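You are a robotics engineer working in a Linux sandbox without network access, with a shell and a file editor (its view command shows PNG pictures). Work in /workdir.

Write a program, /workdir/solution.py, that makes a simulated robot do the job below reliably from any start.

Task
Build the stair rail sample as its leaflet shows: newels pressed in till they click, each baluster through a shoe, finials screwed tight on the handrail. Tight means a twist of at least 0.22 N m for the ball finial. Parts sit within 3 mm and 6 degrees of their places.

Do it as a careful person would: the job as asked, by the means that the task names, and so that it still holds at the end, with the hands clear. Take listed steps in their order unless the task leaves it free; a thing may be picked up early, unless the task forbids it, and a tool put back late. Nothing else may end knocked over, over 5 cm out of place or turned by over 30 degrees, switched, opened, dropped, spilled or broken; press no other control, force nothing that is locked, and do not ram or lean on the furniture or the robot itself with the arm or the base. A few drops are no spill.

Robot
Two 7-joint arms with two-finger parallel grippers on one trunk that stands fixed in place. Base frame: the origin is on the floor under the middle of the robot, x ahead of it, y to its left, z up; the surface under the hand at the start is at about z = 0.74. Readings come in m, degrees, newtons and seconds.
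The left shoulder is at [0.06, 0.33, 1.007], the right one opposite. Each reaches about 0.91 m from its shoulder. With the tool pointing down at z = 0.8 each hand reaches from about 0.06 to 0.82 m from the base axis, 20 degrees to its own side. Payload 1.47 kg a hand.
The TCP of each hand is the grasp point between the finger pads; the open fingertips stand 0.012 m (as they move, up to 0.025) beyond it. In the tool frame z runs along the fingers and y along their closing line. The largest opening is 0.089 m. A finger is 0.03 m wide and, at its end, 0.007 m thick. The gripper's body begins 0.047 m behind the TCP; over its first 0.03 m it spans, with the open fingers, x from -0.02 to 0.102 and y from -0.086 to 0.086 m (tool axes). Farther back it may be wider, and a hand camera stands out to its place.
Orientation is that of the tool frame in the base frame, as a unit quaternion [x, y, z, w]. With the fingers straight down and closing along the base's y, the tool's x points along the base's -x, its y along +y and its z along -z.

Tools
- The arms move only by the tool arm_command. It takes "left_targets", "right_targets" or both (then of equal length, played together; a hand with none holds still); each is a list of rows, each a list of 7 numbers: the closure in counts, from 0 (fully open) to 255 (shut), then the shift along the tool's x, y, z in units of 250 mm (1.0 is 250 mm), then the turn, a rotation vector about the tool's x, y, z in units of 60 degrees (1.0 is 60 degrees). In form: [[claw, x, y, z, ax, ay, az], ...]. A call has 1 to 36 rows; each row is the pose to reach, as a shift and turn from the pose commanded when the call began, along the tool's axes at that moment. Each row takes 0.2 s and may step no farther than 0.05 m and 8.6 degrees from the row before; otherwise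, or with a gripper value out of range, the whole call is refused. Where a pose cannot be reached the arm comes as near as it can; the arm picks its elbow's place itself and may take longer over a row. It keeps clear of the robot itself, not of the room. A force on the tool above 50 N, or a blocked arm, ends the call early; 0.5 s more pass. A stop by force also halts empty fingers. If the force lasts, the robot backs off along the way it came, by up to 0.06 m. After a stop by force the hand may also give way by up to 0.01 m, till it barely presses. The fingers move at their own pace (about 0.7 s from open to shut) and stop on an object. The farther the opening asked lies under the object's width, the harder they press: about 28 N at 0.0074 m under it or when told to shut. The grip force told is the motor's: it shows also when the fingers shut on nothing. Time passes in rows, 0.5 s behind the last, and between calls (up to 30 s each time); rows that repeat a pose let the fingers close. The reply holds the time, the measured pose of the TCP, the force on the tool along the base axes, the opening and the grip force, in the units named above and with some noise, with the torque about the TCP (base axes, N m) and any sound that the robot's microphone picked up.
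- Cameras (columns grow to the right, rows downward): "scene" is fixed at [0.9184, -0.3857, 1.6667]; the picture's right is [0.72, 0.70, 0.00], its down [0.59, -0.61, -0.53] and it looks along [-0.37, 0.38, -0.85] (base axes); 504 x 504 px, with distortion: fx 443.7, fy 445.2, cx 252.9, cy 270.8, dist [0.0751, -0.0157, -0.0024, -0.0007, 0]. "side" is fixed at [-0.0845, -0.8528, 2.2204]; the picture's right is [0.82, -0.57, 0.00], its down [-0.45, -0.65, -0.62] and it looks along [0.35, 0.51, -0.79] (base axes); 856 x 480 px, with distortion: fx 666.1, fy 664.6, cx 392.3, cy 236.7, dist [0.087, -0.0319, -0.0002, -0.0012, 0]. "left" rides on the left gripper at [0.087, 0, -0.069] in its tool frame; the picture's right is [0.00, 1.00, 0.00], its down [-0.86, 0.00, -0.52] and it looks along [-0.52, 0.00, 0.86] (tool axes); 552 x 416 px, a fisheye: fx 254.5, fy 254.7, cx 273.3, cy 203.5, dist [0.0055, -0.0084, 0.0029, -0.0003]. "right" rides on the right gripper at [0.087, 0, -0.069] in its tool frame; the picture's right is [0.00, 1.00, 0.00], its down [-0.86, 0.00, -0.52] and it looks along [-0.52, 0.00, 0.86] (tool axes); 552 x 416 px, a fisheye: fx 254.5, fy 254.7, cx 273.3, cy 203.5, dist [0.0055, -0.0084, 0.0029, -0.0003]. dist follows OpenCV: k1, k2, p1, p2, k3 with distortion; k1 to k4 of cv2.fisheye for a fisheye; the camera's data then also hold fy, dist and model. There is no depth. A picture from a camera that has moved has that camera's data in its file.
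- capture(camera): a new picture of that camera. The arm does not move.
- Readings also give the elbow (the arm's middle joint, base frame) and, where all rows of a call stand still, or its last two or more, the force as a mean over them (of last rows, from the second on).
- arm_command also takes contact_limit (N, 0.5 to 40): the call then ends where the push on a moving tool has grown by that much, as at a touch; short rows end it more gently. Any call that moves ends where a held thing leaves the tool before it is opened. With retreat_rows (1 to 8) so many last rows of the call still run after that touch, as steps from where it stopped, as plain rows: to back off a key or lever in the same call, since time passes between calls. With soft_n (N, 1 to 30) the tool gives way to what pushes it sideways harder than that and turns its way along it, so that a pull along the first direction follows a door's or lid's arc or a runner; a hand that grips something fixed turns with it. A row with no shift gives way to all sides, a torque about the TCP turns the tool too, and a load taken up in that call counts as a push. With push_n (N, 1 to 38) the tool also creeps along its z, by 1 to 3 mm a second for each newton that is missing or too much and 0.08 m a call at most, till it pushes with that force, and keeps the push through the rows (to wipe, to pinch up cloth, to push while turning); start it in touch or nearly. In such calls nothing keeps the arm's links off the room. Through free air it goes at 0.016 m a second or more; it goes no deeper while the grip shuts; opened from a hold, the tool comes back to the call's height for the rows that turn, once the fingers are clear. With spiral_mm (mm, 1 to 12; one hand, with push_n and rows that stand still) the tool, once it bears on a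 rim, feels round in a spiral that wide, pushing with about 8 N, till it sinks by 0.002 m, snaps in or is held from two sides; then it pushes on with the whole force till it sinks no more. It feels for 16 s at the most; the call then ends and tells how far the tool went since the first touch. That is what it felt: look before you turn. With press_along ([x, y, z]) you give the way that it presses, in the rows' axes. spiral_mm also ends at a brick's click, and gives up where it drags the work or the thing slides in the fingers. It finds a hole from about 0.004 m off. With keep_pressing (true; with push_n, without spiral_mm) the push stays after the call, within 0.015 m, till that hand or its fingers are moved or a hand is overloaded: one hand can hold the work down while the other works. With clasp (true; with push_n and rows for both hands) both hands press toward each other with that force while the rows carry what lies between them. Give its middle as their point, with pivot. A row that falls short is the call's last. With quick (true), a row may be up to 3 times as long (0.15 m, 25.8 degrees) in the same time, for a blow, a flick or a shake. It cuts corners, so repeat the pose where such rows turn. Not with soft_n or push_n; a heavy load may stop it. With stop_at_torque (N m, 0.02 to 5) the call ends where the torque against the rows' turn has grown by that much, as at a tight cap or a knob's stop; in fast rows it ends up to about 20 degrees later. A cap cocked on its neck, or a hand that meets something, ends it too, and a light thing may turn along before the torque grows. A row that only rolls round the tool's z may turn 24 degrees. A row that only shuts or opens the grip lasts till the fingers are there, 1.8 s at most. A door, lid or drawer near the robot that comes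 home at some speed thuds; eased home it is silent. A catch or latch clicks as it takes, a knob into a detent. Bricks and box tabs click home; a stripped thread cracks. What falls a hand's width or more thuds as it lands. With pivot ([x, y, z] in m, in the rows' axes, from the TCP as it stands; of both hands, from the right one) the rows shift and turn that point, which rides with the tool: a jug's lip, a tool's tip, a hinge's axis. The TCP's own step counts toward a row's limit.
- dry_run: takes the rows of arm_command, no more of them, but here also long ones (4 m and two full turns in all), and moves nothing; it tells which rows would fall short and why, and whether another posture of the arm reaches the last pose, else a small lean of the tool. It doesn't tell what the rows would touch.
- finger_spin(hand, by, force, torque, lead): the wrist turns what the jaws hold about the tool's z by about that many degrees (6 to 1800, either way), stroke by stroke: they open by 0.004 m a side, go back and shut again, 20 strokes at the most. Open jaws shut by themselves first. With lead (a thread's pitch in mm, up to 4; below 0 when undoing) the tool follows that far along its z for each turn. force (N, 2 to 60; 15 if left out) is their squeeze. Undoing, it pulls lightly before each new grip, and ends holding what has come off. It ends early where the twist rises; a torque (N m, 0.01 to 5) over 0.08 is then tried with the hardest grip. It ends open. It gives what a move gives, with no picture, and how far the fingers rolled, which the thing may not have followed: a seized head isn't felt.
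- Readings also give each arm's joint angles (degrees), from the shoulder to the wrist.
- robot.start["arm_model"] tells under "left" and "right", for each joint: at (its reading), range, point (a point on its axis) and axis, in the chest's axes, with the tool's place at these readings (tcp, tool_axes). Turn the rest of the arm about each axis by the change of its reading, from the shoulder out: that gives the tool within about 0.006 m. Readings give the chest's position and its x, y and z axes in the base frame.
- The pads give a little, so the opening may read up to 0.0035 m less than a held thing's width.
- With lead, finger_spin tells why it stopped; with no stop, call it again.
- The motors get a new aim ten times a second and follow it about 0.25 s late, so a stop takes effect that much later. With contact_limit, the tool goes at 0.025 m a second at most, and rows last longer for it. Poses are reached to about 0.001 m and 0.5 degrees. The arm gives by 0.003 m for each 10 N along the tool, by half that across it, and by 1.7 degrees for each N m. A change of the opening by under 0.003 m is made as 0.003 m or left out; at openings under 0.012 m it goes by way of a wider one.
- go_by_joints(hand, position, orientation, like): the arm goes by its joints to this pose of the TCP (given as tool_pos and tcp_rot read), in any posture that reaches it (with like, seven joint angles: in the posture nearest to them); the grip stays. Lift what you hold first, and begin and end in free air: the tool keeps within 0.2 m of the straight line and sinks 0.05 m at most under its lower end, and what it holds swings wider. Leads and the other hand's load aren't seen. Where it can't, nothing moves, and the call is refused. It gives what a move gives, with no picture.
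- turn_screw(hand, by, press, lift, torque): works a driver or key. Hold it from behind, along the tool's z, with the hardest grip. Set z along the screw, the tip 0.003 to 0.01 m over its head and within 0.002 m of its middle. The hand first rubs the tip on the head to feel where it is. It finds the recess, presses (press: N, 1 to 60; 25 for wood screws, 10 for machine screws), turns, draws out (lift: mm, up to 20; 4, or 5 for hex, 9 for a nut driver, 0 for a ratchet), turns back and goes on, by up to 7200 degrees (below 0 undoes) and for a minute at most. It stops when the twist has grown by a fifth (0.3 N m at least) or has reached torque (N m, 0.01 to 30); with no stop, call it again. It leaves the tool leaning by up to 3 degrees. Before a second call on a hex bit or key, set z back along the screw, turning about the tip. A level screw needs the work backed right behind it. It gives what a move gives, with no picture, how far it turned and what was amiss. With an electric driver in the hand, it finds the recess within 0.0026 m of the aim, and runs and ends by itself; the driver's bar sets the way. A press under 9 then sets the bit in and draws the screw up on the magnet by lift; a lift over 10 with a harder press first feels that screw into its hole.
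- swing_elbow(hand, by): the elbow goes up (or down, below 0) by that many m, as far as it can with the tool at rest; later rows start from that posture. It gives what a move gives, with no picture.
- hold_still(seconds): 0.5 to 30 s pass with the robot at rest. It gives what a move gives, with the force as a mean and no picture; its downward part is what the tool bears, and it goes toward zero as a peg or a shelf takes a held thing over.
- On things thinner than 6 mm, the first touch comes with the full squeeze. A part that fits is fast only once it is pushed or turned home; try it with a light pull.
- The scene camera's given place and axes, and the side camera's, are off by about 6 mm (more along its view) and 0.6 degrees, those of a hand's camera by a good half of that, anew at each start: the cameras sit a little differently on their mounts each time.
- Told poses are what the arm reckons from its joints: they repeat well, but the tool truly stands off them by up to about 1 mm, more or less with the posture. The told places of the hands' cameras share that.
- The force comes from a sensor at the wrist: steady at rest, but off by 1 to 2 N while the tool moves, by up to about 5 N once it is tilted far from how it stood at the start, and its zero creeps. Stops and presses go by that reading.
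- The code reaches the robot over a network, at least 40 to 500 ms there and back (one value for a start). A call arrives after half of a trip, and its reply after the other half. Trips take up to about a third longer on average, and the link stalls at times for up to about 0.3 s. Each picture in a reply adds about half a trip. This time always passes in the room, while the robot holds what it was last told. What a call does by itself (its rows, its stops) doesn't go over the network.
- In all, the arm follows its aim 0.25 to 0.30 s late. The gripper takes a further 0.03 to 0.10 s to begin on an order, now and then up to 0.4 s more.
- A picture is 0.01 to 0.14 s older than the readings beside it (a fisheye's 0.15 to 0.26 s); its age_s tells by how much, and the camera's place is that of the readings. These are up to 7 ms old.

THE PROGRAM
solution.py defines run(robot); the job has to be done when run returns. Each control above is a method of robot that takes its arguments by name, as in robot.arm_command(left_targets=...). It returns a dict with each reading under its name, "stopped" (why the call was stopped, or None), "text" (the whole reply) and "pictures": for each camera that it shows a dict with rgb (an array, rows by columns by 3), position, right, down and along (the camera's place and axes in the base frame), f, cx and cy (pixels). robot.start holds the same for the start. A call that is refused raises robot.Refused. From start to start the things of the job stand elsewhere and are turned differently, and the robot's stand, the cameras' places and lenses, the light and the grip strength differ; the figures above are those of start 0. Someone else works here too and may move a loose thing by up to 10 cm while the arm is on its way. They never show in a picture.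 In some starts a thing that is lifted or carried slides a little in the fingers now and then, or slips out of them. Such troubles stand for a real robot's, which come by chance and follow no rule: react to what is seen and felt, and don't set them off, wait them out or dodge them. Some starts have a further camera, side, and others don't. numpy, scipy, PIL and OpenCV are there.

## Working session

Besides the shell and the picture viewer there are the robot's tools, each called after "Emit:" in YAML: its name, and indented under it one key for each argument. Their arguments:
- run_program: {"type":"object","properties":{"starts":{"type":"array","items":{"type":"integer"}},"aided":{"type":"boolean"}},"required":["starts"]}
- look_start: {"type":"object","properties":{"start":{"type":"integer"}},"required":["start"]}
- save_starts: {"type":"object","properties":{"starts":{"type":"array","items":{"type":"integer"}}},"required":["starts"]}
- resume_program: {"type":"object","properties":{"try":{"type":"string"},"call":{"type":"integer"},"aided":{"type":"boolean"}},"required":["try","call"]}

Start 0 reads:
time_s: 0.0
left_tool_pos: [0.423, 0.1867, 1.0313]
left_tcp_rot: [0.0, 1.0, -0.001, -0.001]
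left_force: [0.0, 0.0, 0.0]
left_wrist_torque: [0.0, 0.0, 0.0]
left_grip_width: 0.0889
left_finger_force: 0.1
left_joint angles: [38.9, -17.8, -15.2, 123.8, -4.6, 73.5, -154.3]
left_elbow: [0.0371, 0.367, 1.3011]
right_tool_pos: [0.4253, -0.181, 1.0406]
right_tcp_rot: [0.0, 1.0, 0.0, 0.0]
right_force: [0.0, 0.0, 0.0]
right_wrist_torque: [0.0, 0.0, 0.0]
right_grip_width: 0.0889
right_finger_force: 0.0
right_joint angles: [81.7, -27.1, -48.7, 120.8, -20.4, 78.7, -139.5]
right_elbow: [0.0839, -0.4369, 1.284]
chest position: [-0.0001, 0.0, 1.0069]
chest axes: [[1.0, -0.0002, 0.0], [0.0002, 1.0, 0.0], [0.0, 0.0, 1.0]]
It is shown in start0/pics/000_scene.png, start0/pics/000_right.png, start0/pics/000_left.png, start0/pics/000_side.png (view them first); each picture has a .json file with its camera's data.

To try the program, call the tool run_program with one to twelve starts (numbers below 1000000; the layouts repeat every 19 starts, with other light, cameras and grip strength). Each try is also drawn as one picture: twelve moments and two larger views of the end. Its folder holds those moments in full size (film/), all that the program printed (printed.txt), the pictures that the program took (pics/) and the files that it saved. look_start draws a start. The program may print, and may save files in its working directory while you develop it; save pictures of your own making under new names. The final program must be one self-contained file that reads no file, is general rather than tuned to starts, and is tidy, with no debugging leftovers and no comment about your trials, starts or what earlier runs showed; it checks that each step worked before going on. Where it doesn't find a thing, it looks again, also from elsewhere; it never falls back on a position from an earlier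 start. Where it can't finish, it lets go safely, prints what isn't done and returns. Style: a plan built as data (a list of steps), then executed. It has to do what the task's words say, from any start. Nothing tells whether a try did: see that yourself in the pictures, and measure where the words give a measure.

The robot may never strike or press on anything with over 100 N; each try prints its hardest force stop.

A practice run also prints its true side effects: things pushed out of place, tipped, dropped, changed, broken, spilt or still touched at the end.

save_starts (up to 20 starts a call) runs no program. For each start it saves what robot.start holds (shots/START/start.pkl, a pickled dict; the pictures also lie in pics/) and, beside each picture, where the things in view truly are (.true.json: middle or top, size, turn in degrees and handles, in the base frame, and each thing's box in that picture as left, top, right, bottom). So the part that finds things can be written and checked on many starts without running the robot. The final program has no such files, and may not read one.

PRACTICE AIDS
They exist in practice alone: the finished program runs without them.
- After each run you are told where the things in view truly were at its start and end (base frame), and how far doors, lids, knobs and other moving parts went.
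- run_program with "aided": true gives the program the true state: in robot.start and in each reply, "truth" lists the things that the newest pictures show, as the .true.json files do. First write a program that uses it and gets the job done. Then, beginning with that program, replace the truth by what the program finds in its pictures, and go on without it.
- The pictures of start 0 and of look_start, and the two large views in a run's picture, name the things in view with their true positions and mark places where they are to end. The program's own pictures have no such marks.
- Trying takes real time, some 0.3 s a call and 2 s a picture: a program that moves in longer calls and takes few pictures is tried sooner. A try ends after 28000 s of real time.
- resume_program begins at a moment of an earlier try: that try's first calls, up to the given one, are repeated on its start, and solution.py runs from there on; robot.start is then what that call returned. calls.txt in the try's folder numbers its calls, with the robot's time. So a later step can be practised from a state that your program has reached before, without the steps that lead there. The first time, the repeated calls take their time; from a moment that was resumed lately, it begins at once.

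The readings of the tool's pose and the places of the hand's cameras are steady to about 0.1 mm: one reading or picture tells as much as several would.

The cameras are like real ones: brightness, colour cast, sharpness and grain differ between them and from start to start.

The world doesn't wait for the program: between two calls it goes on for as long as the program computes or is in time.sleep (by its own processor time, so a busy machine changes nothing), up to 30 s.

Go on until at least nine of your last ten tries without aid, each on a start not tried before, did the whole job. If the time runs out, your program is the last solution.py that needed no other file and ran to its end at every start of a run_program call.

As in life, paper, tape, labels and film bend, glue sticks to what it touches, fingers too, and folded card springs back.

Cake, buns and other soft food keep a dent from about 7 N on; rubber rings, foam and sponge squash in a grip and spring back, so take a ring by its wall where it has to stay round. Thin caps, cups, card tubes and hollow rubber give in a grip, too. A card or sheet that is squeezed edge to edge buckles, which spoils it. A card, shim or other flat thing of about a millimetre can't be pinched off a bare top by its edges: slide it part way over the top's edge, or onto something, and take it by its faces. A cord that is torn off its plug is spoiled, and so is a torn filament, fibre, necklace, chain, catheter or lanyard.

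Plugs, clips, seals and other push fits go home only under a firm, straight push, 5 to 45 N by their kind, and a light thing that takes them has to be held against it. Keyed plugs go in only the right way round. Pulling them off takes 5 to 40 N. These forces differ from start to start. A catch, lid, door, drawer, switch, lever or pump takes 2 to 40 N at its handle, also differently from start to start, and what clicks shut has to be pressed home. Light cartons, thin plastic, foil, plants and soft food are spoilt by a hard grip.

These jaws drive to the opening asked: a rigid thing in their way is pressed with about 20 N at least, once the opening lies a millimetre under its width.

```bash
cd /workdir; ls -laR . | head -60; cat start0/pics/*.json; nproc; python3 -c "import cv2, scipy, numpy; print(cv2.__version__, scipy.__version__, numpy.__version__)"
```

```text
.:
total 16
drwxr-xr-x  4 agent agent 4096 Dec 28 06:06 .
drwxr-xr-x 22 root  root  4096 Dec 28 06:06 ..
drwxr-xr-x  2 agent agent 4096 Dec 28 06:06 pics
drwxr-xr-x  3 agent agent 4096 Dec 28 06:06 start0

./pics:
total 8
drwxr-xr-x 2 agent agent 4096 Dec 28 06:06 .
drwxr-xr-x 4 agent agent 4096 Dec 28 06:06 ..

./start0:
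total 12
drwxr-xr-x 3 agent agent 4096 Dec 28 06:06 .
drwxr-xr-x 4 agent agent 4096 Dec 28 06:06 ..
drwxr-xr-x 2 agent agent 4096 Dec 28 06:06 pics

./start0/pics:
total 1800
drwxr-xr-x 2 agent agent   4096 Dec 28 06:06 .
drwxr-xr-x 3 agent agent   4096 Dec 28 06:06 ..
-rw-r--r-- 1 agent agent    273 Jan  1  1970 000_left.json
-rw-r--r-- 1 agent agent 389453 Jan  1  1970 000_left.png
-rw-r--r-- 1 agent agent    274 Jan  1  1970 000_right.json
-rw-r--r-- 1 agent agent 360062 Jan  1  1970 000_right.png
-rw-r--r-- 1 agent agent    275 Jan  1  1970 000_scene.json
-rw-r--r-- 1 agent agent 416024 Jan  1  1970 000_scene.png
-rw-r--r-- 1 agent agent    279 Jan  1  1970 000_side.json
-rw-r--r-- 1 agent agent 645208 Jan  1  1970 000_side.png
{"position": [0.3366, 0.1876, 1.101], "right": [-0.0014, 1.0, -0.0027], "down": [0.8575, 0.0025, 0.5144], "along": [0.5144, -0.0016, -0.8575], "f": 254.5, "cx": 273.3, "cy": 203.5, "fy": 254.7, "dist": [0.0055, -0.0084, 0.0029, -0.0003], "model": "fisheye", "age_s": 0.216}{"position": [0.3389, -0.1819, 1.1099], "right": [-0.0016, 1.0, -0.0003], "down": [0.8571, 0.0015, 0.5151], "along": [0.5151, 0.0005, -0.8571], "f": 254.5, "cx": 273.3, "cy": 203.5, "fy": 254.7, "dist": [0.0055, -0.0084, 0.0029, -0.0003], "model": "fisheye", "age_s": 0.216}{"position": [0.9184, -0.3857, 1.6667], "right": [0.7176, 0.6965, 0.0], "down": [0.5901, -0.608, -0.5312], "along": [-0.37, 0.3812, -0.8472], "f": 443.7, "cx": 252.9, "cy": 270.8, "fy": 445.2, "dist": [0.0751, -0.0157, -0.0024, -0.0007, 0], "model": "radial", "age_s": 0.086}{"position": [-0.0845, -0.8528, 2.2204], "right": [0.8215, -0.5702, 0.0], "down": [-0.4493, -0.6472, -0.6159], "along": [0.3512, 0.5059, -0.7879], "f": 666.1, "cx": 392.3, "cy": 236.7, "fy": 664.6, "dist": [0.087, -0.0319, -0.0002, -0.0012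, 0], "model": "radial", "age_s": 0.059}2
4.12.0 1.16.1 2.3.5
```

View /workdir/start0/pics/000_scene.png

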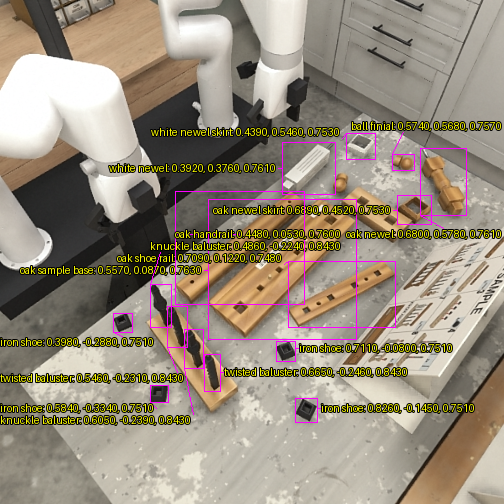

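View /workdir/start0/pics/000_right.png

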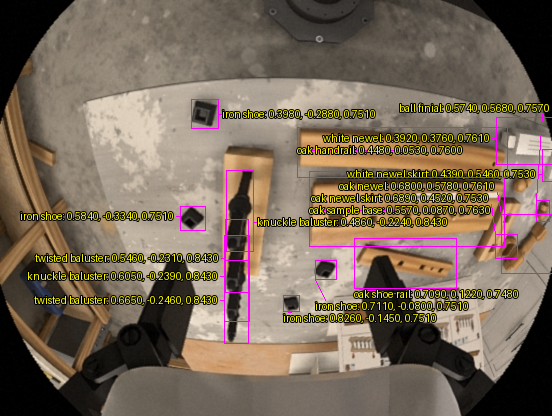

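View /workdir/start0/pics/000_left.png

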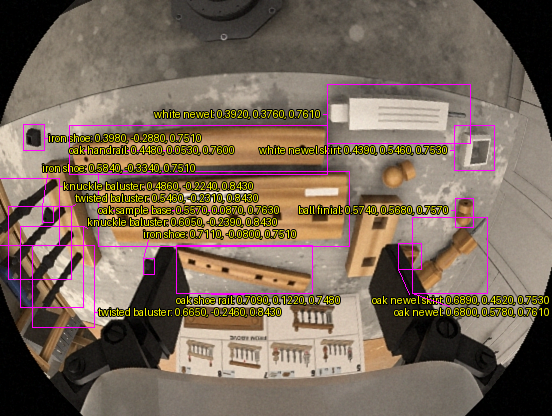

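View /workdir/start0/pics/000_side.png

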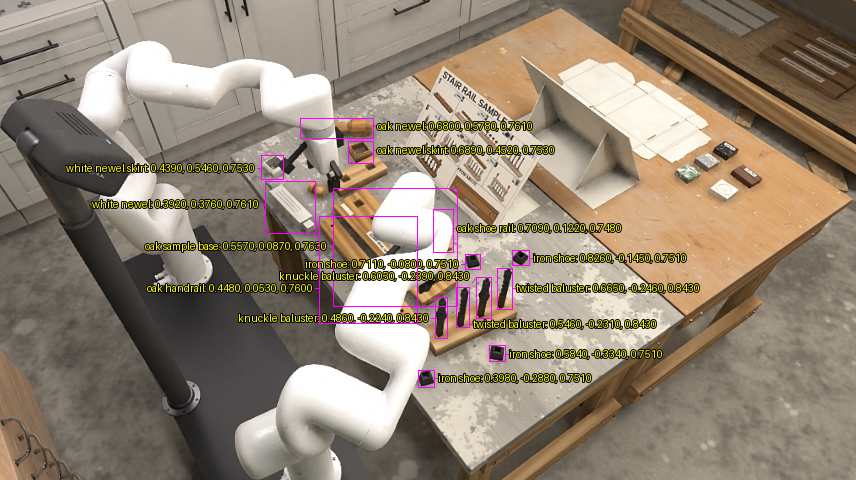

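Emit:
save_starts:
  starts: [0,1,2,3,4,5,6,7,8,9,10,11,12,13,14,15,16,17,18]

```text
shots/0: start.pkl, pics/000_scene.true.json, pics/000_right.true.json, pics/000_left.true.json, pics/000_side.true.json
shots/1: start.pkl, pics/000_scene.true.json, pics/000_right.true.json, pics/000_left.true.json, pics/000_side.true.json
shots/2: start.pkl, pics/000_scene.true.json, pics/000_right.true.json, pics/000_left.true.json, pics/000_side.true.json
shots/3: start.pkl, pics/000_scene.true.json, pics/000_right.true.json, pics/000_left.true.json, pics/000_side.true.json
shots/4: start.pkl, pics/000_scene.true.json, pics/000_right.true.json, pics/000_left.true.json, pics/000_side.true.json
shots/5: start.pkl, pics/000_scene.true.json, pics/000_right.true.json, pics/000_left.true.json, pics/000_side.true.json
shots/6: start.pkl, pics/000_scene.true.json, pics/000_right.true.json, pics/000_left.true.json, pics/000_side.true.json
shots/7: start.pkl, pics/000_scene.true.json, pics/000_right.true.json, pics/000_left.true.json, pics/000_side.true.json
shots/8: start.pkl, pics/000_scene.true.json, pics/000_right.true.json, pics/000_left.true.json, pics/000_side.true.json
shots/9: start.pkl, pics/000_scene.true.json, pics/000_right.true.json, pics/000_left.true.json, pics/000_side.true.json
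shots/10: start.pkl, pics/000_scene.true.json, pics/000_right.true.json, pics/000_left.true.json, pics/000_side.true.json
shots/11: start.pkl, pics/000_scene.true.json, pics/000_right.true.json, pics/000_left.true.json, pics/000_side.true.json
shots/12: start.pkl, pics/000_scene.true.json, pics/000_right.true.json, pics/000_left.true.json, pics/000_side.true.json
shots/13: start.pkl, pics/000_scene.true.json, pics/000_right.true.json, pics/000_left.true.json, pics/000_side.true.json
shots/14: start.pkl, pics/000_scene.true.json, pics/000_right.true.json, pics/000_left.true.json, pics/000_side.true.json
shots/15: start.pkl, pics/000_scene.true.json, pics/000_right.true.json, pics/000_left.true.json, pics/000_side.true.json
shots/16: start.pkl, pics/000_scene.true.json, pics/000_right.true.json, pics/000_left.true.json, pics/000_side.true.json
shots/17: start.pkl, pics/000_scene.true.json, pics/000_right.true.json, pics/000_left.true.json, pics/000_side.true.json
shots/18: start.pkl, pics/000_scene.true.json, pics/000_right.true.json, pics/000_left.true.json, pics/000_side.true.json
```

```bash
cd /workdir; ls -R shots/0; for c in scene left right side; do echo $c; cat shots/0/pics/000_$c.true.json; echo; done; python3 -c "
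import pickle
d=pickle.load(open('shots/0/start.pkl','rb'))
for k,v in d.items():
    if k=='pictures':
        for c,p in v.items(): print(c,{a:(b if a!='rgb' else b.shape) for a,b in p.items()})
    else: print(k,v)
"
```

```text
shots/0:
pics
start.pkl

shots/0/pics:
000_left.json
000_left.png
000_left.true.json
000_right.json
000_right.png
000_right.true.json
000_scene.json
000_scene.png
000_scene.true.json
000_side.json
000_side.png
000_side.true.json
scene
{"time_s": 0.0, "things": [{"name": "oak sample base", "centre": [0.557, 0.087, 0.763], "size": [0.42, 0.118, 0.047], "yaw": -88.0, "tilt": 0, "foot_top_z": [0.74, 0.787], "box": [208, 199, 356, 339]}, {"name": "oak shoe rail", "centre": [0.709, 0.122, 0.748], "size": [0.274, 0.046, 0.016], "yaw": 73.0, "tilt": 0, "foot_top_z": [0.74, 0.756], "box": [288, 261, 395, 327]}, {"name": "iron shoe", "centre": [0.711, -0.08, 0.751], "size": [0.032, 0.032, 0.022], "yaw": 158.0, "tilt": 0, "foot_top_z": [0.74, 0.762], "box": [276, 341, 295, 361]}, {"name": "twisted baluster", "centre": [0.546, -0.231, 0.843], "size": [0.016, 0.016, 0.193], "yaw": -97.0, "tilt": 0, "foot_top_z": [0.746, 0.939], "box": [167, 306, 187, 347]}, {"name": "iron shoe", "centre": [0.584, -0.334, 0.751], "size": [0.032, 0.032, 0.022], "yaw": -137.0, "tilt": 0, "foot_top_z": [0.74, 0.762], "box": [150, 385, 168, 402]}, {"name": "knuckle baluster", "centre": [0.486, -0.224, 0.843], "size": [0.027, 0.027, 0.193], "yaw": -97.0, "tilt": 0, "foot_top_z": [0.746, 0.939], "box": [150, 284, 171, 327]}, {"name": "iron shoe", "centre": [0.826, -0.145, 0.751], "size": [0.032, 0.032, 0.022], "yaw": -75.0, "tilt": 0, "foot_top_z": [0.74, 0.762], "box": [295, 398, 317, 422]}, {"name": "knuckle baluster", "centre": [0.605, -0.239, 0.843], "size": [0.027, 0.027, 0.193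], "yaw": -97.0, "tilt": 0, "foot_top_z": [0.746, 0.939], "box": [184, 329, 203, 368]}, {"name": "iron shoe", "centre": [0.398, -0.288, 0.751], "size": [0.032, 0.032, 0.022], "yaw": -18.0, "tilt": 0, "foot_top_z": [0.74, 0.762], "box": [113, 313, 132, 332]}, {"name": "twisted baluster", "centre": [0.665, -0.246, 0.843], "size": [0.016, 0.016, 0.193], "yaw": -97.0, "tilt": 0, "foot_top_z": [0.746, 0.939], "box": [204, 354, 220, 391]}, {"name": "white newel skirt", "centre": [0.439, 0.546, 0.753], "size": [0.059, 0.059, 0.026], "yaw": 99.0, "tilt": 0, "foot_top_z": [0.74, 0.766], "box": [346, 133, 375, 159]}, {"name": "oak newel skirt", "centre": [0.689, 0.452, 0.753], "size": [0.059, 0.059, 0.026], "yaw": 173.0, "tilt": 0, "foot_top_z": [0.74, 0.766], "box": [397, 195, 431, 224]}, {"name": "oak handrail", "centre": [0.448, 0.053, 0.76], "size": [0.4, 0.052, 0.04], "yaw": -90.0, "tilt": 0, "foot_top_z": [0.74, 0.78], "box": [175, 191, 304, 304]}, {"name": "white newel", "centre": [0.392, 0.376, 0.761], "size": [0.042, 0.042, 0.233], "yaw": -85.0, "tilt": 90, "foot_top_z": [0.74, 0.782], "box": [282, 142, 335, 194]}, {"name": "oak newel", "centre": [0.68, 0.578, 0.761], "size": [0.042, 0.042, 0.233], "yaw": -35.0, "tilt": 90, "foot_top_z": [0.74, 0.782], "box": [420, 148, 466, 215]}, {"name": "ball finial", "centre": [0.574, 0.568, 0.757], "size": [0.034, 0.034, 0.052], "yaw": -167.0, "tilt": 88, "foot_top_z": [0.739, 0.775], "box": [392, 154, 414, 170]}]}
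left
{"time_s": 0.0, "things": [{"name": "oak sample base", "centre": [0.557, 0.087, 0.763], "size": [0.42, 0.118, 0.047], "yaw": -88.0, "tilt": 0, "foot_top_z": [0.74, 0.787], "box": [98, 171, 349, 246]}, {"name": "oak shoe rail", "centre": [0.709, 0.122, 0.748], "size": [0.274, 0.046, 0.016], "yaw": 73.0, "tilt": 0, "foot_top_z": [0.74, 0.756], "box": [176, 245, 312, 293]}, {"name": "iron shoe", "centre": [0.711, -0.08, 0.751], "size": [0.032, 0.032, 0.022], "yaw": 158.0, "tilt": 0, "foot_top_z": [0.74, 0.762], "box": [143, 258, 154, 274]}, {"name": "twisted baluster", "centre": [0.546, -0.231, 0.843], "size": [0.016, 0.016, 0.193], "yaw": -97.0, "tilt": 0, "foot_top_z": [0.746, 0.939], "box": [8, 206, 71, 279]}, {"name": "iron shoe", "centre": [0.584, -0.334, 0.751], "size": [0.032, 0.032, 0.022], "yaw": -137.0, "tilt": 0, "foot_top_z": [0.74, 0.762], "box": [42, 206, 53, 222]}, {"name": "knuckle baluster", "centre": [0.486, -0.224, 0.843], "size": [0.027, 0.027, 0.193], "yaw": -97.0, "tilt": 0, "foot_top_z": [0.746, 0.939], "box": [-4, 178, 59, 245]}, {"name": "iron shoe", "centre": [0.826, -0.145, 0.751], "size": [0.032, 0.032, 0.022], "yaw": -75.0, "tilt": 0, "foot_top_z": [0.74, 0.762]}, {"name": "knuckle baluster", "centre": [0.605, -0.239, 0.843], "size": [0.027, 0.027, 0.193], "yaw": -97.0, "tilt": 0, "foot_top_z": [0.746, 0.939], "box": [20, 226, 83, 307]}, {"name": "iron shoe", "centre": [0.398, -0.288, 0.751], "size": [0.032, 0.032, 0.022], "yaw": -18.0, "tilt": 0, "foot_top_z": [0.74, 0.762], "box": [23, 124, 44, 150]}, {"name": "twisted baluster", "centre": [0.665, -0.246, 0.843], "size": [0.016, 0.016, 0.193], "yaw": -97.0, "tilt": 0, "foot_top_z": [0.746, 0.939], "box": [32, 245, 94, 327]}, {"name": "white newel skirt", "centre": [0.439, 0.546, 0.753], "size":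 [0.059, 0.059, 0.026], "yaw": 99.0, "tilt": 0, "foot_top_z": [0.74, 0.766], "box": [454, 125, 494, 170]}, {"name": "oak newel skirt", "centre": [0.689, 0.452, 0.753], "size": [0.059, 0.059, 0.026], "yaw": 173.0, "tilt": 0, "foot_top_z": [0.74, 0.766], "box": [398, 243, 421, 269]}, {"name": "oak handrail", "centre": [0.448, 0.053, 0.76], "size": [0.4, 0.052, 0.04], "yaw": -90.0, "tilt": 0, "foot_top_z": [0.74, 0.78], "box": [69, 125, 327, 174]}, {"name": "white newel", "centre": [0.392, 0.376, 0.761], "size": [0.042, 0.042, 0.233], "yaw": -85.0, "tilt": 90, "foot_top_z": [0.74, 0.782], "box": [327, 84, 470, 143]}, {"name": "oak newel", "centre": [0.68, 0.578, 0.761], "size": [0.042, 0.042, 0.233], "yaw": -35.0, "tilt": 90, "foot_top_z": [0.74, 0.782], "box": [412, 217, 487, 293]}, {"name": "ball finial", "centre": [0.574, 0.568, 0.757], "size": [0.034, 0.034, 0.052], "yaw": -167.0, "tilt": 88, "foot_top_z": [0.739, 0.775], "box": [455, 198, 473, 227]}]}
right
{"time_s": 0.0, "things": [{"name": "oak sample base", "centre": [0.557, 0.087, 0.763], "size": [0.42, 0.118, 0.047], "yaw": -88.0, "tilt": 0, "foot_top_z": [0.74, 0.787], "box": [309, 171, 504, 246]}, {"name": "oak shoe rail", "centre": [0.709, 0.122, 0.748], "size": [0.274, 0.046, 0.016], "yaw": 73.0, "tilt": 0, "foot_top_z": [0.74, 0.756], "box": [354, 238, 456, 288]}, {"name": "iron shoe", "centre": [0.711, -0.08, 0.751], "size": [0.032, 0.032, 0.022], "yaw": 158.0, "tilt": 0, "foot_top_z": [0.74, 0.762], "box": [315, 260, 336, 279]}, {"name": "twisted baluster", "centre": [0.546, -0.231, 0.843], "size": [0.016, 0.016, 0.193], "yaw": -97.0, "tilt": 0, "foot_top_z": [0.746, 0.939], "box": [225, 219, 248, 292]}, {"name": "iron shoe", "centre": [0.584, -0.334, 0.751], "size": [0.032, 0.032, 0.022], "yaw": -137.0, "tilt":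 0, "foot_top_z": [0.74, 0.762], "box": [180, 206, 205, 230]}, {"name": "knuckle baluster", "centre": [0.486, -0.224, 0.843], "size": [0.027, 0.027, 0.193], "yaw": -97.0, "tilt": 0, "foot_top_z": [0.746, 0.939], "box": [226, 170, 253, 251]}, {"name": "iron shoe", "centre": [0.826, -0.145, 0.751], "size": [0.032, 0.032, 0.022], "yaw": -75.0, "tilt": 0, "foot_top_z": [0.74, 0.762], "box": [283, 295, 299, 311]}, {"name": "knuckle baluster", "centre": [0.605, -0.239, 0.843], "size": [0.027, 0.027, 0.193], "yaw": -97.0, "tilt": 0, "foot_top_z": [0.746, 0.939], "box": [224, 235, 249, 321]}, {"name": "iron shoe", "centre": [0.398, -0.288, 0.751], "size": [0.032, 0.032, 0.022], "yaw": -18.0, "tilt": 0, "foot_top_z": [0.74, 0.762], "box": [191, 99, 218, 128]}, {"name": "twisted baluster", "centre": [0.665, -0.246, 0.843], "size": [0.016, 0.016, 0.193], "yaw": -97.0, "tilt": 0, "foot_top_z": [0.746, 0.939], "box": [224, 260, 248, 343]}, {"name": "white newel skirt", "centre": [0.439, 0.546, 0.753], "size": [0.059, 0.059, 0.026], "yaw": 99.0, "tilt": 0, "foot_top_z": [0.74, 0.766], "box": [542, 149, 561, 181]}, {"name": "oak newel skirt", "centre": [0.689, 0.452, 0.753], "size": [0.059, 0.059, 0.026], "yaw": 173.0, "tilt": 0, "foot_top_z": [0.74, 0.766], "box": [495, 234, 517, 258]}, {"name": "oak handrail", "centre": [0.448, 0.053, 0.76], "size": [0.4, 0.052, 0.04], "yaw": -90.0, "tilt": 0, "foot_top_z": [0.74, 0.78], "box": [297, 127, 507, 177]}, {"name": "white newel", "centre": [0.392, 0.376, 0.761], "size": [0.042, 0.042, 0.233], "yaw": -85.0, "tilt": 90, "foot_top_z": [0.74, 0.782], "box": [496, 117, 558, 164]}, {"name": "oak newel", "centre": [0.68, 0.578, 0.761], "size": [0.042, 0.042, 0.233], "yaw": -35.0, "tilt": 90, "foot_top_z": [0.74, 0.782], "box": [501, 214, 552, 273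]}, {"name": "ball finial", "centre": [0.574, 0.568, 0.757], "size": [0.034, 0.034, 0.052], "yaw": -167.0, "tilt": 88, "foot_top_z": [0.739, 0.775], "box": [536, 200, 549, 221]}]}
side
{"time_s": 0.0, "things": [{"name": "oak sample base", "centre": [0.557, 0.087, 0.763], "size": [0.42, 0.118, 0.047], "yaw": -88.0, "tilt": 0, "foot_top_z": [0.74, 0.787], "box": [333, 188, 457, 306]}, {"name": "oak shoe rail", "centre": [0.709, 0.122, 0.748], "size": [0.274, 0.046, 0.016], "yaw": 73.0, "tilt": 0, "foot_top_z": [0.74, 0.756], "box": [433, 209, 453, 252]}, {"name": "iron shoe", "centre": [0.711, -0.08, 0.751], "size": [0.032, 0.032, 0.022], "yaw": 158.0, "tilt": 0, "foot_top_z": [0.74, 0.762], "box": [465, 254, 480, 269]}, {"name": "twisted baluster", "centre": [0.546, -0.231, 0.843], "size": [0.016, 0.016, 0.193], "yaw": -97.0, "tilt": 0, "foot_top_z": [0.746, 0.939], "box": [456, 287, 469, 327]}, {"name": "iron shoe", "centre": [0.584, -0.334, 0.751], "size": [0.032, 0.032, 0.022], "yaw": -137.0, "tilt": 0, "foot_top_z": [0.74, 0.762], "box": [489, 345, 505, 361]}, {"name": "knuckle baluster", "centre": [0.486, -0.224, 0.843], "size": [0.027, 0.027, 0.193], "yaw": -97.0, "tilt": 0, "foot_top_z": [0.746, 0.939], "box": [435, 297, 447, 338]}, {"name": "iron shoe", "centre": [0.826, -0.145, 0.751], "size": [0.032, 0.032, 0.022], "yaw": -75.0, "tilt": 0, "foot_top_z": [0.74, 0.762], "box": [512, 250, 529, 265]}, {"name": "knuckle baluster", "centre": [0.605, -0.239, 0.843], "size": [0.027, 0.027, 0.193], "yaw": -97.0, "tilt": 0, "foot_top_z": [0.746, 0.939], "box": [476, 277, 491, 318]}, {"name": "iron shoe", "centre": [0.398, -0.288, 0.751], "size": [0.032, 0.032, 0.022], "yaw": -18.0, "tilt": 0, "foot_top_z": [0.74, 0.762], "box": [418, 370, 434, 387]}, {"name": "twisted baluster",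 "centre": [0.665, -0.246, 0.843], "size": [0.016, 0.016, 0.193], "yaw": -97.0, "tilt": 0, "foot_top_z": [0.746, 0.939], "box": [497, 268, 512, 309]}, {"name": "white newel skirt", "centre": [0.439, 0.546, 0.753], "size": [0.059, 0.059, 0.026], "yaw": 99.0, "tilt": 0, "foot_top_z": [0.74, 0.766], "box": [261, 155, 283, 179]}, {"name": "oak newel skirt", "centre": [0.689, 0.452, 0.753], "size": [0.059, 0.059, 0.026], "yaw": 173.0, "tilt": 0, "foot_top_z": [0.74, 0.766], "box": [348, 141, 373, 163]}, {"name": "oak handrail", "centre": [0.448, 0.053, 0.76], "size": [0.4, 0.052, 0.04], "yaw": -90.0, "tilt": 0, "foot_top_z": [0.74, 0.78], "box": [319, 216, 417, 323]}, {"name": "white newel", "centre": [0.392, 0.376, 0.761], "size": [0.042, 0.042, 0.233], "yaw": -85.0, "tilt": 90, "foot_top_z": [0.74, 0.782], "box": [265, 181, 315, 233]}, {"name": "oak newel", "centre": [0.68, 0.578, 0.761], "size": [0.042, 0.042, 0.233], "yaw": -35.0, "tilt": 90, "foot_top_z": [0.74, 0.782], "box": [300, 118, 373, 138]}, {"name": "ball finial", "centre": [0.574, 0.568, 0.757], "size": [0.034, 0.034, 0.052], "yaw": -167.0, "tilt": 88, "foot_top_z": [0.739, 0.775]}]}
stopped None
text time_s: 0.0
left_tool_pos: [0.423, 0.1867, 1.0313]
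left_tcp_rot: [0.0, 1.0, -0.001, -0.001]
left_force: [0.0, 0.0, 0.0]
left_wrist_torque: [0.0, 0.0, 0.0]
left_grip_width: 0.0889
left_finger_force: 0.1
left_joint angles: [38.9, -17.8, -15.2, 123.8, -4.6, 73.5, -154.3]
left_elbow: [0.0371, 0.367, 1.3011]
right_tool_pos: [0.4253, -0.181, 1.0406]
right_tcp_rot: [0.0, 1.0, 0.0, 0.0]
right_force: [0.0, 0.0, 0.0]
right_wrist_torque: [0.0, 0.0, 0.0]
right_grip_width: 0.0889
right_finger_force: 0.0
right_joint angles: [81.7, -27.1, -48.7, 120.8, -20.4, 78.7, -139.5]
right_elbow: [0.0839, -0.4369, 1.284]
chest position: [-0.0001, 0.0, 1.0069]
chest axes: [[1.0, -0.0002, 0.0], [0.0002, 1.0, 0.0], [0.0, 0.0, 1.0]]
time_s 0.0
left_tool_pos [0.423, 0.1867, 1.0313]
left_tcp_rot [0.0, 1.0, -0.001, -0.001]
left_force [0.0, 0.0, 0.0]
left_wrist_torque [0.0, 0.0, 0.0]
left_grip_width 0.0889
left_finger_force 0.1
left_joint angles [38.9, -17.8, -15.2, 123.8, -4.6, 73.5, -154.3]
left_elbow [0.0371, 0.367, 1.3011]
right_tool_pos [0.4253, -0.181, 1.0406]
right_tcp_rot [0.0, 1.0, 0.0, 0.0]
right_force [0.0, 0.0, 0.0]
right_wrist_torque [0.0, 0.0, 0.0]
right_grip_width 0.0889
right_finger_force 0.0
right_joint angles [81.7, -27.1, -48.7, 120.8, -20.4, 78.7, -139.5]
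right_elbow [0.0839, -0.4369, 1.284]
chest position [-0.0001, 0.0, 1.0069]
chest axes [[1.0, -0.0002, 0.0], [0.0002, 1.0, 0.0], [0.0, 0.0, 1.0]]
scene {'position': array([ 0.9184, -0.3857,  1.6667]), 'right': array([0.7176, 0.6965, 0.    ]), 'down': array([ 0.5901, -0.608 , -0.5312]), 'along': array([-0.37  ,  0.3812, -0.8472]), 'f': 443.7, 'cx': 252.9, 'cy': 270.8, 'fy': 445.2, 'dist': array([ 0.0751, -0.0157, -0.0024, -0.0007,  0.    ]), 'model': 'radial', 'age_s': 0.086, 'rgb': (504, 504, 3)}
right {'position': array([ 0.3389, -0.1819,  1.1099]), 'right': array([-1.6e-03,  1.0e+00, -3.0e-04]), 'down': array([0.8571, 0.0015, 0.5151]), 'along': array([ 5.151e-01,  5.000e-04, -8.571e-01]), 'f': 254.5, 'cx': 273.3, 'cy': 203.5, 'fy': 254.7, 'dist': array([ 0.0055, -0.0084,  0.0029, -0.0003]), 'model': 'fisheye', 'age_s': 0.216, 'rgb': (416, 552, 3)}
left {'position': array([0.3366, 0.1876, 1.101 ]), 'right': array([-0.0014,  1.    , -0.0027]), 'down': array([0.8575, 0.0025, 0.5144]), 'along': array([ 0.5144, -0.0016, -0.8575]), 'f': 254.5, 'cx': 273.3, 'cy': 203.5, 'fy': 254.7, 'dist': array([ 0.0055, -0.0084,  0.0029, -0.0003]), 'model': 'fisheye', 'age_s': 0.216, 'rgb': (416, 552, 3)}
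side {'position': array([-0.0845, -0.8528,  2.2204]), 'right': array([ 0.8215, -0.5702,  0.    ]), 'down': array([-0.4493, -0.6472, -0.6159]), 'along': array([ 0.3512,  0.5059, -0.7879]), 'f': 666.1, 'cx': 392.3, 'cy': 236.7, 'fy': 664.6, 'dist': array([ 0.087 , -0.0319, -0.0002, -0.0012,  0.    ]), 'model': 'radial', 'age_s': 0.059, 'rgb': (480, 856, 3)}
arm_model {'left': {'at': [38.87, -17.76, -15.21, 123.76, -4.63, 73.52, -154.29], 'range': [[-175.0, 175.0], [-116.0, 118.0], [-175.0, 175.0], [-3.0, 181.0], [-175.0, 175.0], [-95.0, 178.0], [-175.0, 175.0]], 'point': [[0.06, 0.33, 0.0], [0.06, 0.33, 0.0], [-0.0096, 0.3861, 0.279], [0.0366, 0.3665, 0.2945], [0.3551, 0.2203, 0.2711], [0.3551, 0.2203, 0.2711], [0.4234, 0.1872, 0.174]], 'axis': [[0.0, 0.0, -1.0], [0.6275, 0.7786, 0.0], [0.2375, -0.1914, -0.9524], [0.411, 0.9081, -0.08], [-0.8637, 0.416, 0.2846], [0.4333, 0.9013, -0.0026], [0.0019, 0.0019, 1.0]], 'slides': [False, False, False, False, False, False, False], 'tcp': [0.4231, 0.1869, 0.0242], 'tool_axes': [[-1.0, -0.0007, 0.0019], [-0.0007, 1.0, -0.0019], [-0.0019, -0.0019, -1.0]]}, 'right': {'at': [81.71, -27.13, -48.69, 120.77, -20.41, 78.68, -139.52], 'range': [[-175.0, 175.0], [-116.0, 118.0], [-175.0, 175.0], [-3.0, 181.0], [-175.0, 175.0], [-95.0, 178.0], [-175.0, 175.0]], 'point': [[0.06, -0.33, 0.0], [0.06, -0.33, 0.0], [0.0407, -0.4622, 0.2608], [0.0842, -0.4374, 0.2766], [0.3678, -0.2304, 0.2804], [0.3678, -0.2304, 0.2804], [0.4255, -0.181, 0.1834]], 'axis': [[0.0, 0.0, 1.0], [-0.9895, 0.1442, 0.0], [-0.0658, -0.4512, 0.89], [-0.5568, 0.7567, 0.3425], [0.7451, 0.6373, -0.1967], [-0.6499, 0.76, 0.0006], [-0.0007, 0.0002, -1.0]], 'slides': [False, False, False, False, False, False, False], 'tcp': [0.4254, -0.1809, 0.0336], 'tool_axes': [[-1.0, -0.0009,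 0.0007], [-0.0009, 1.0, 0.0002], [-0.0007, 0.0002, -1.0]]}}
```

```bash
cd /workdir; mkdir -p v; cat > up.py <<'E'
import sys,cv2
# up.py in out scale [x0 y0 x1 y1]
im=cv2.imread(sys.argv[1]); s=float(sys.argv[3])
if len(sys.argv)>4:
    x0,y0,x1,y1=map(int,sys.argv[4:8]); im=im[y0:y1,x0:x1]
cv2.imwrite(sys.argv[2],cv2.resize(im,None,fx=s,fy=s,interpolation=cv2.INTER_CUBIC))
E
python3 up.py shots/0/pics/000_scene.png v/a.png 2.5; python3 up.py shots/0/pics/000_left.png v/b.png 2.5; python3 up.py shots/0/pics/000_side.png v/c.png 4 260 40 580 400
```

```text
(no output)
```

View /workdir/v/a.png

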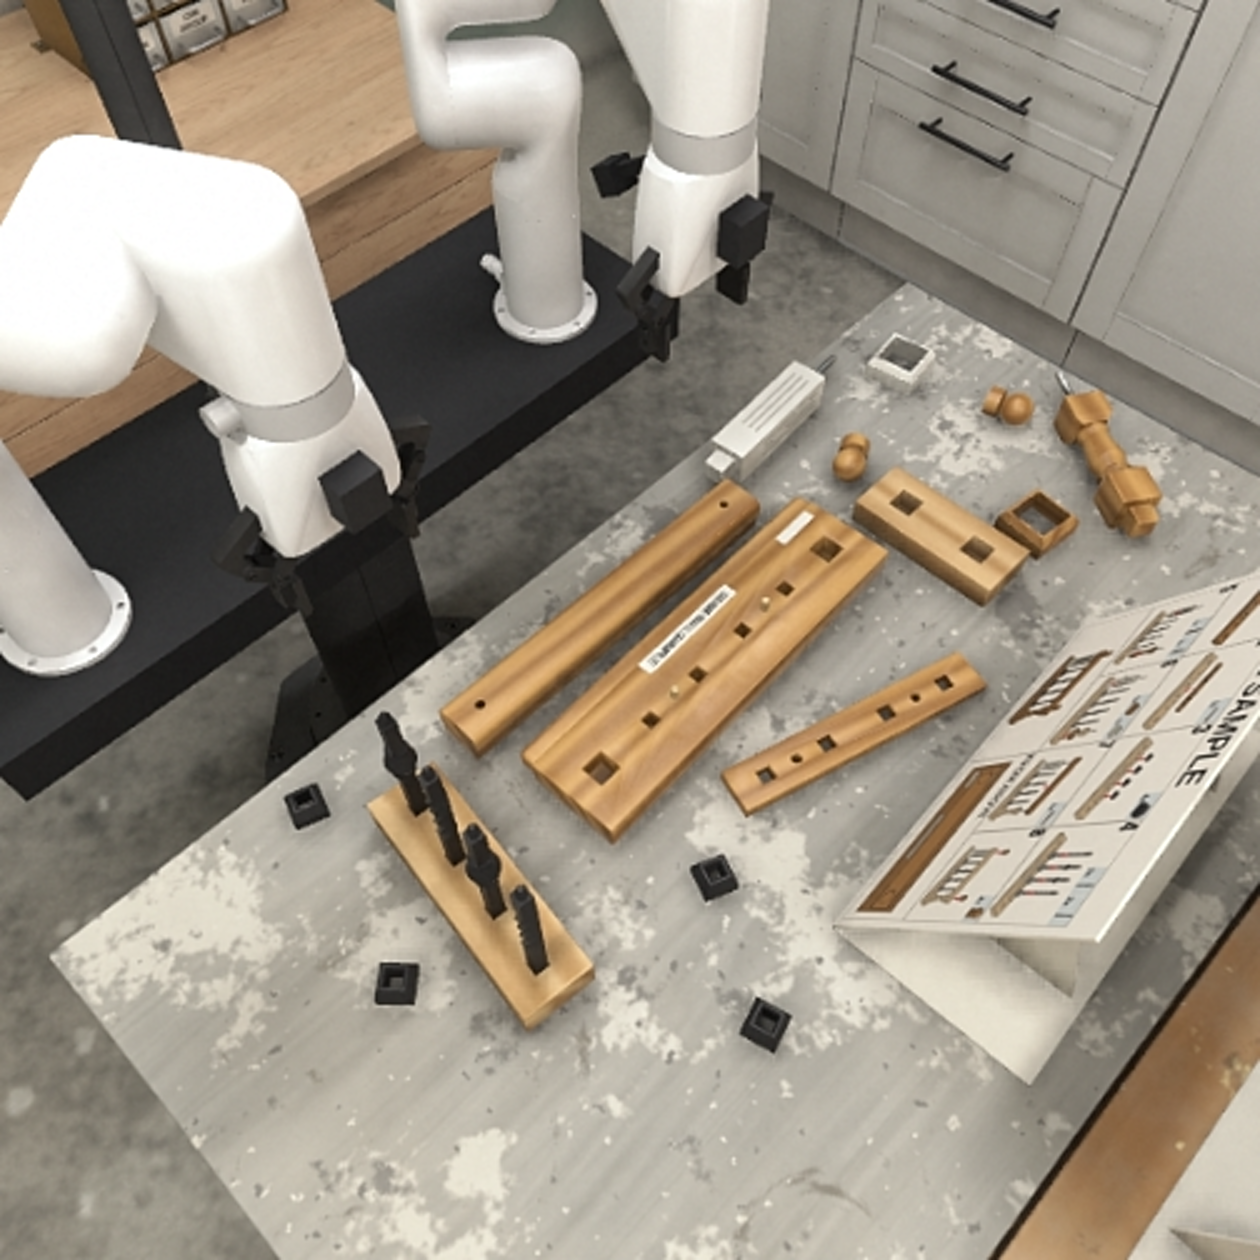

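View /workdir/v/b.png

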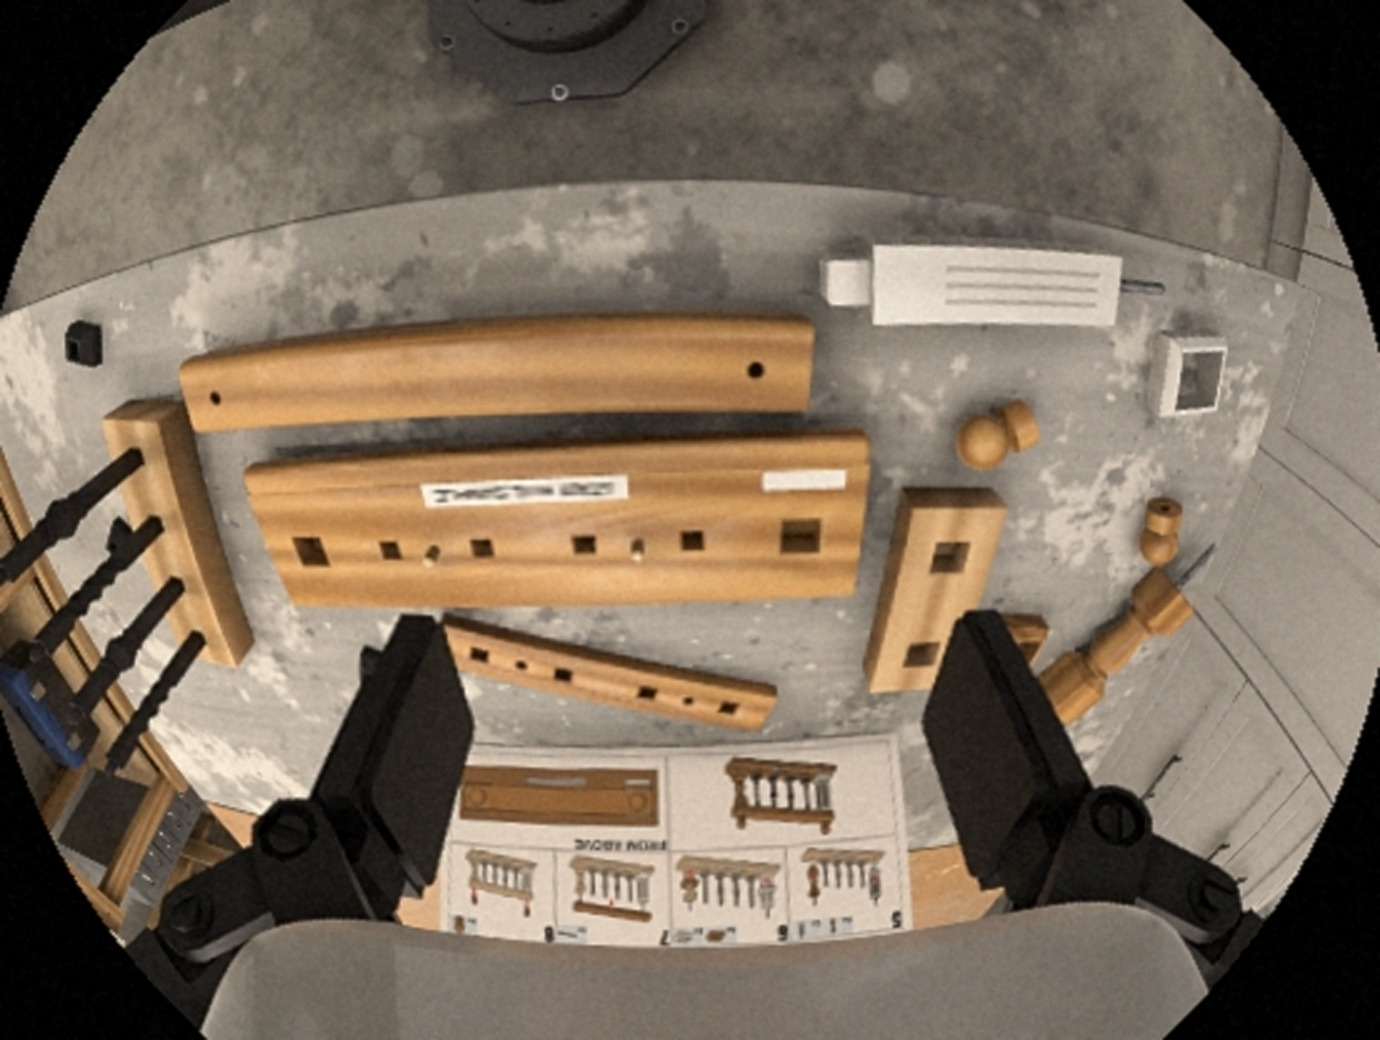

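View /workdir/v/c.png

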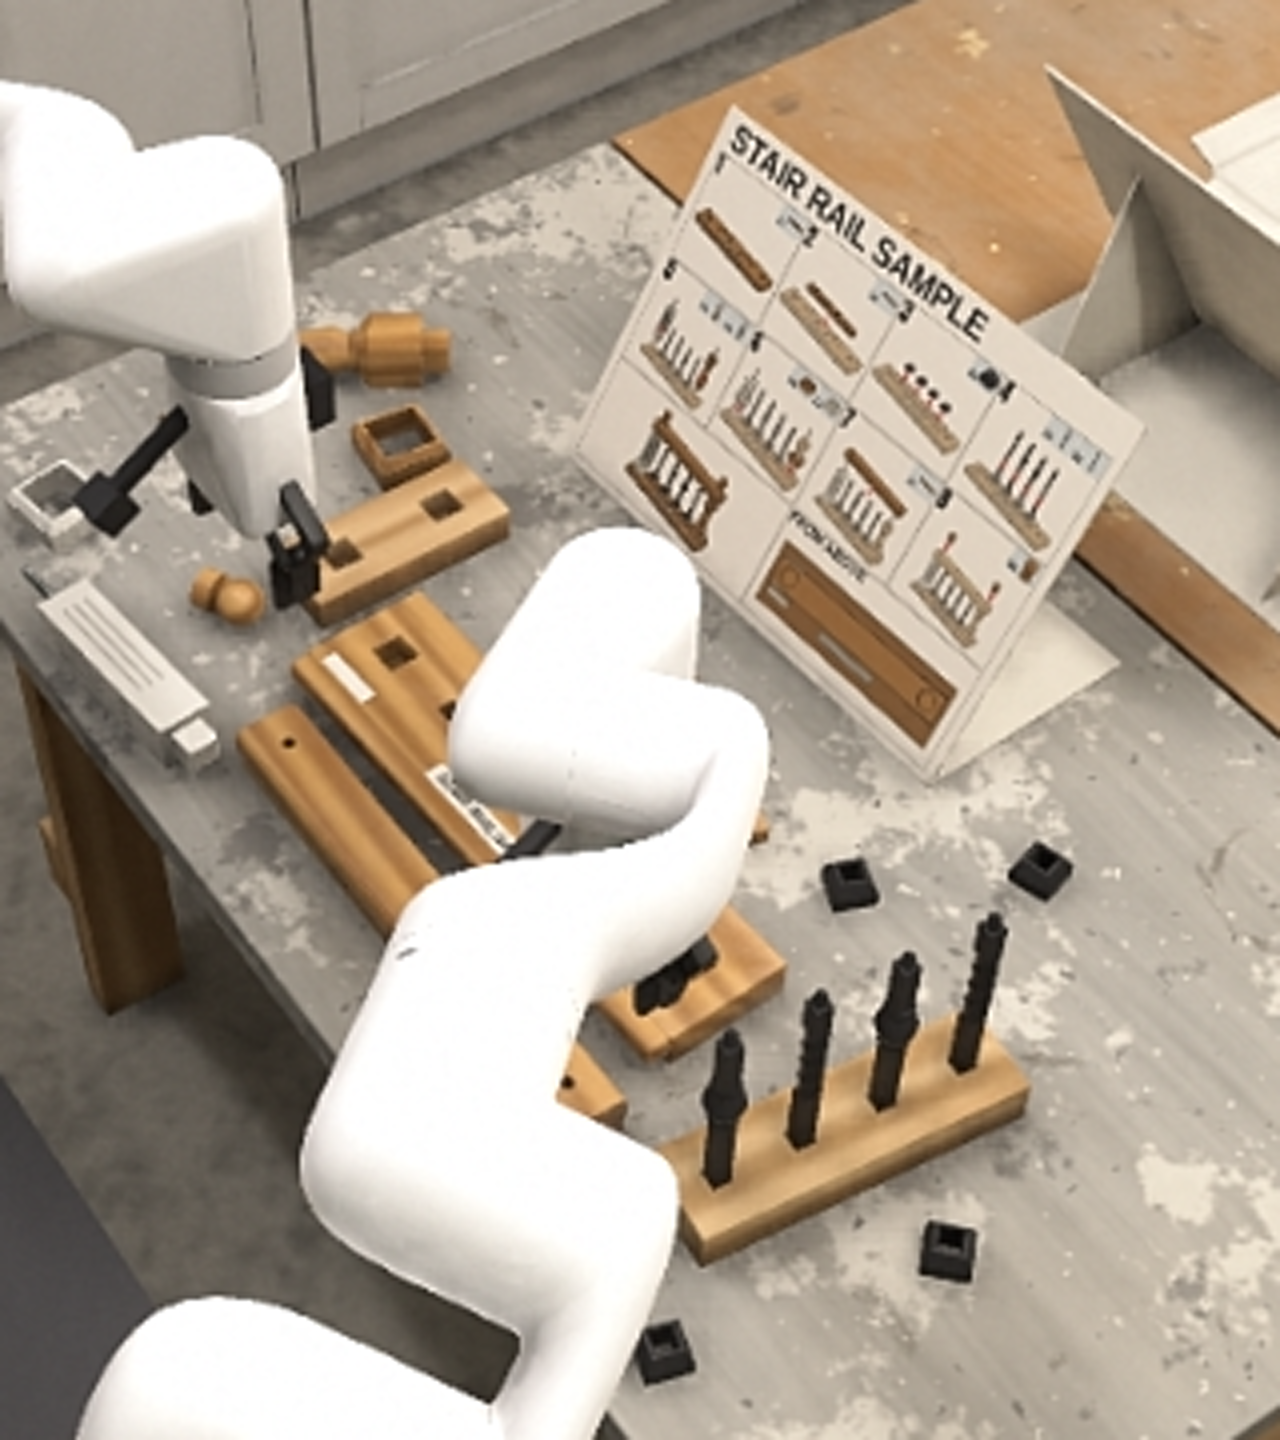

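```bash
cd /workdir; cat > mont.py <<'E'
import cv2,numpy as np,sys
def mont(files,out,cols,s=1.0):
    ims=[]
    for f in files:
        im=cv2.imread(f)
        if im is None: continue
        im=cv2.resize(im,None,fx=s,fy=s,interpolation=cv2.INTER_CUBIC if s>1 else cv2.INTER_AREA)
        cv2.putText(im,f[-28:],(4,14),0,0.5,(0,0,255),1)
        ims.append(im)
    H=max(i.shape[0] for i in ims);W=max(i.shape[1] for i in ims)
    rows=(len(ims)+cols-1)//cols
    M=np.zeros((rows*H,cols*W,3),np.uint8)
    for k,i in enumerate(ims):
        r,c=divmod(k,cols);M[r*H:r*H+i.shape[0],c*W:c*W+i.shape[1]]=i
    cv2.imwrite(out,M)
if __name__=='__main__':
    mont(sys.argv[4:],sys.argv[1],int(sys.argv[2]),float(sys.argv[3]))
E
python3 mont.py v/a.png 3 1.2 shots/{1,2,3,4,5,6}/pics/000_scene.png;python3 mont.py v/b.png 3 1.2 shots/{7,8,9,10,11,12}/pics/000_scene.png;python3 mont.py v/c.png 3 1.2 shots/{13,14,15,16,17,18}/pics/000_scene.png
```

```text
(no output)
```

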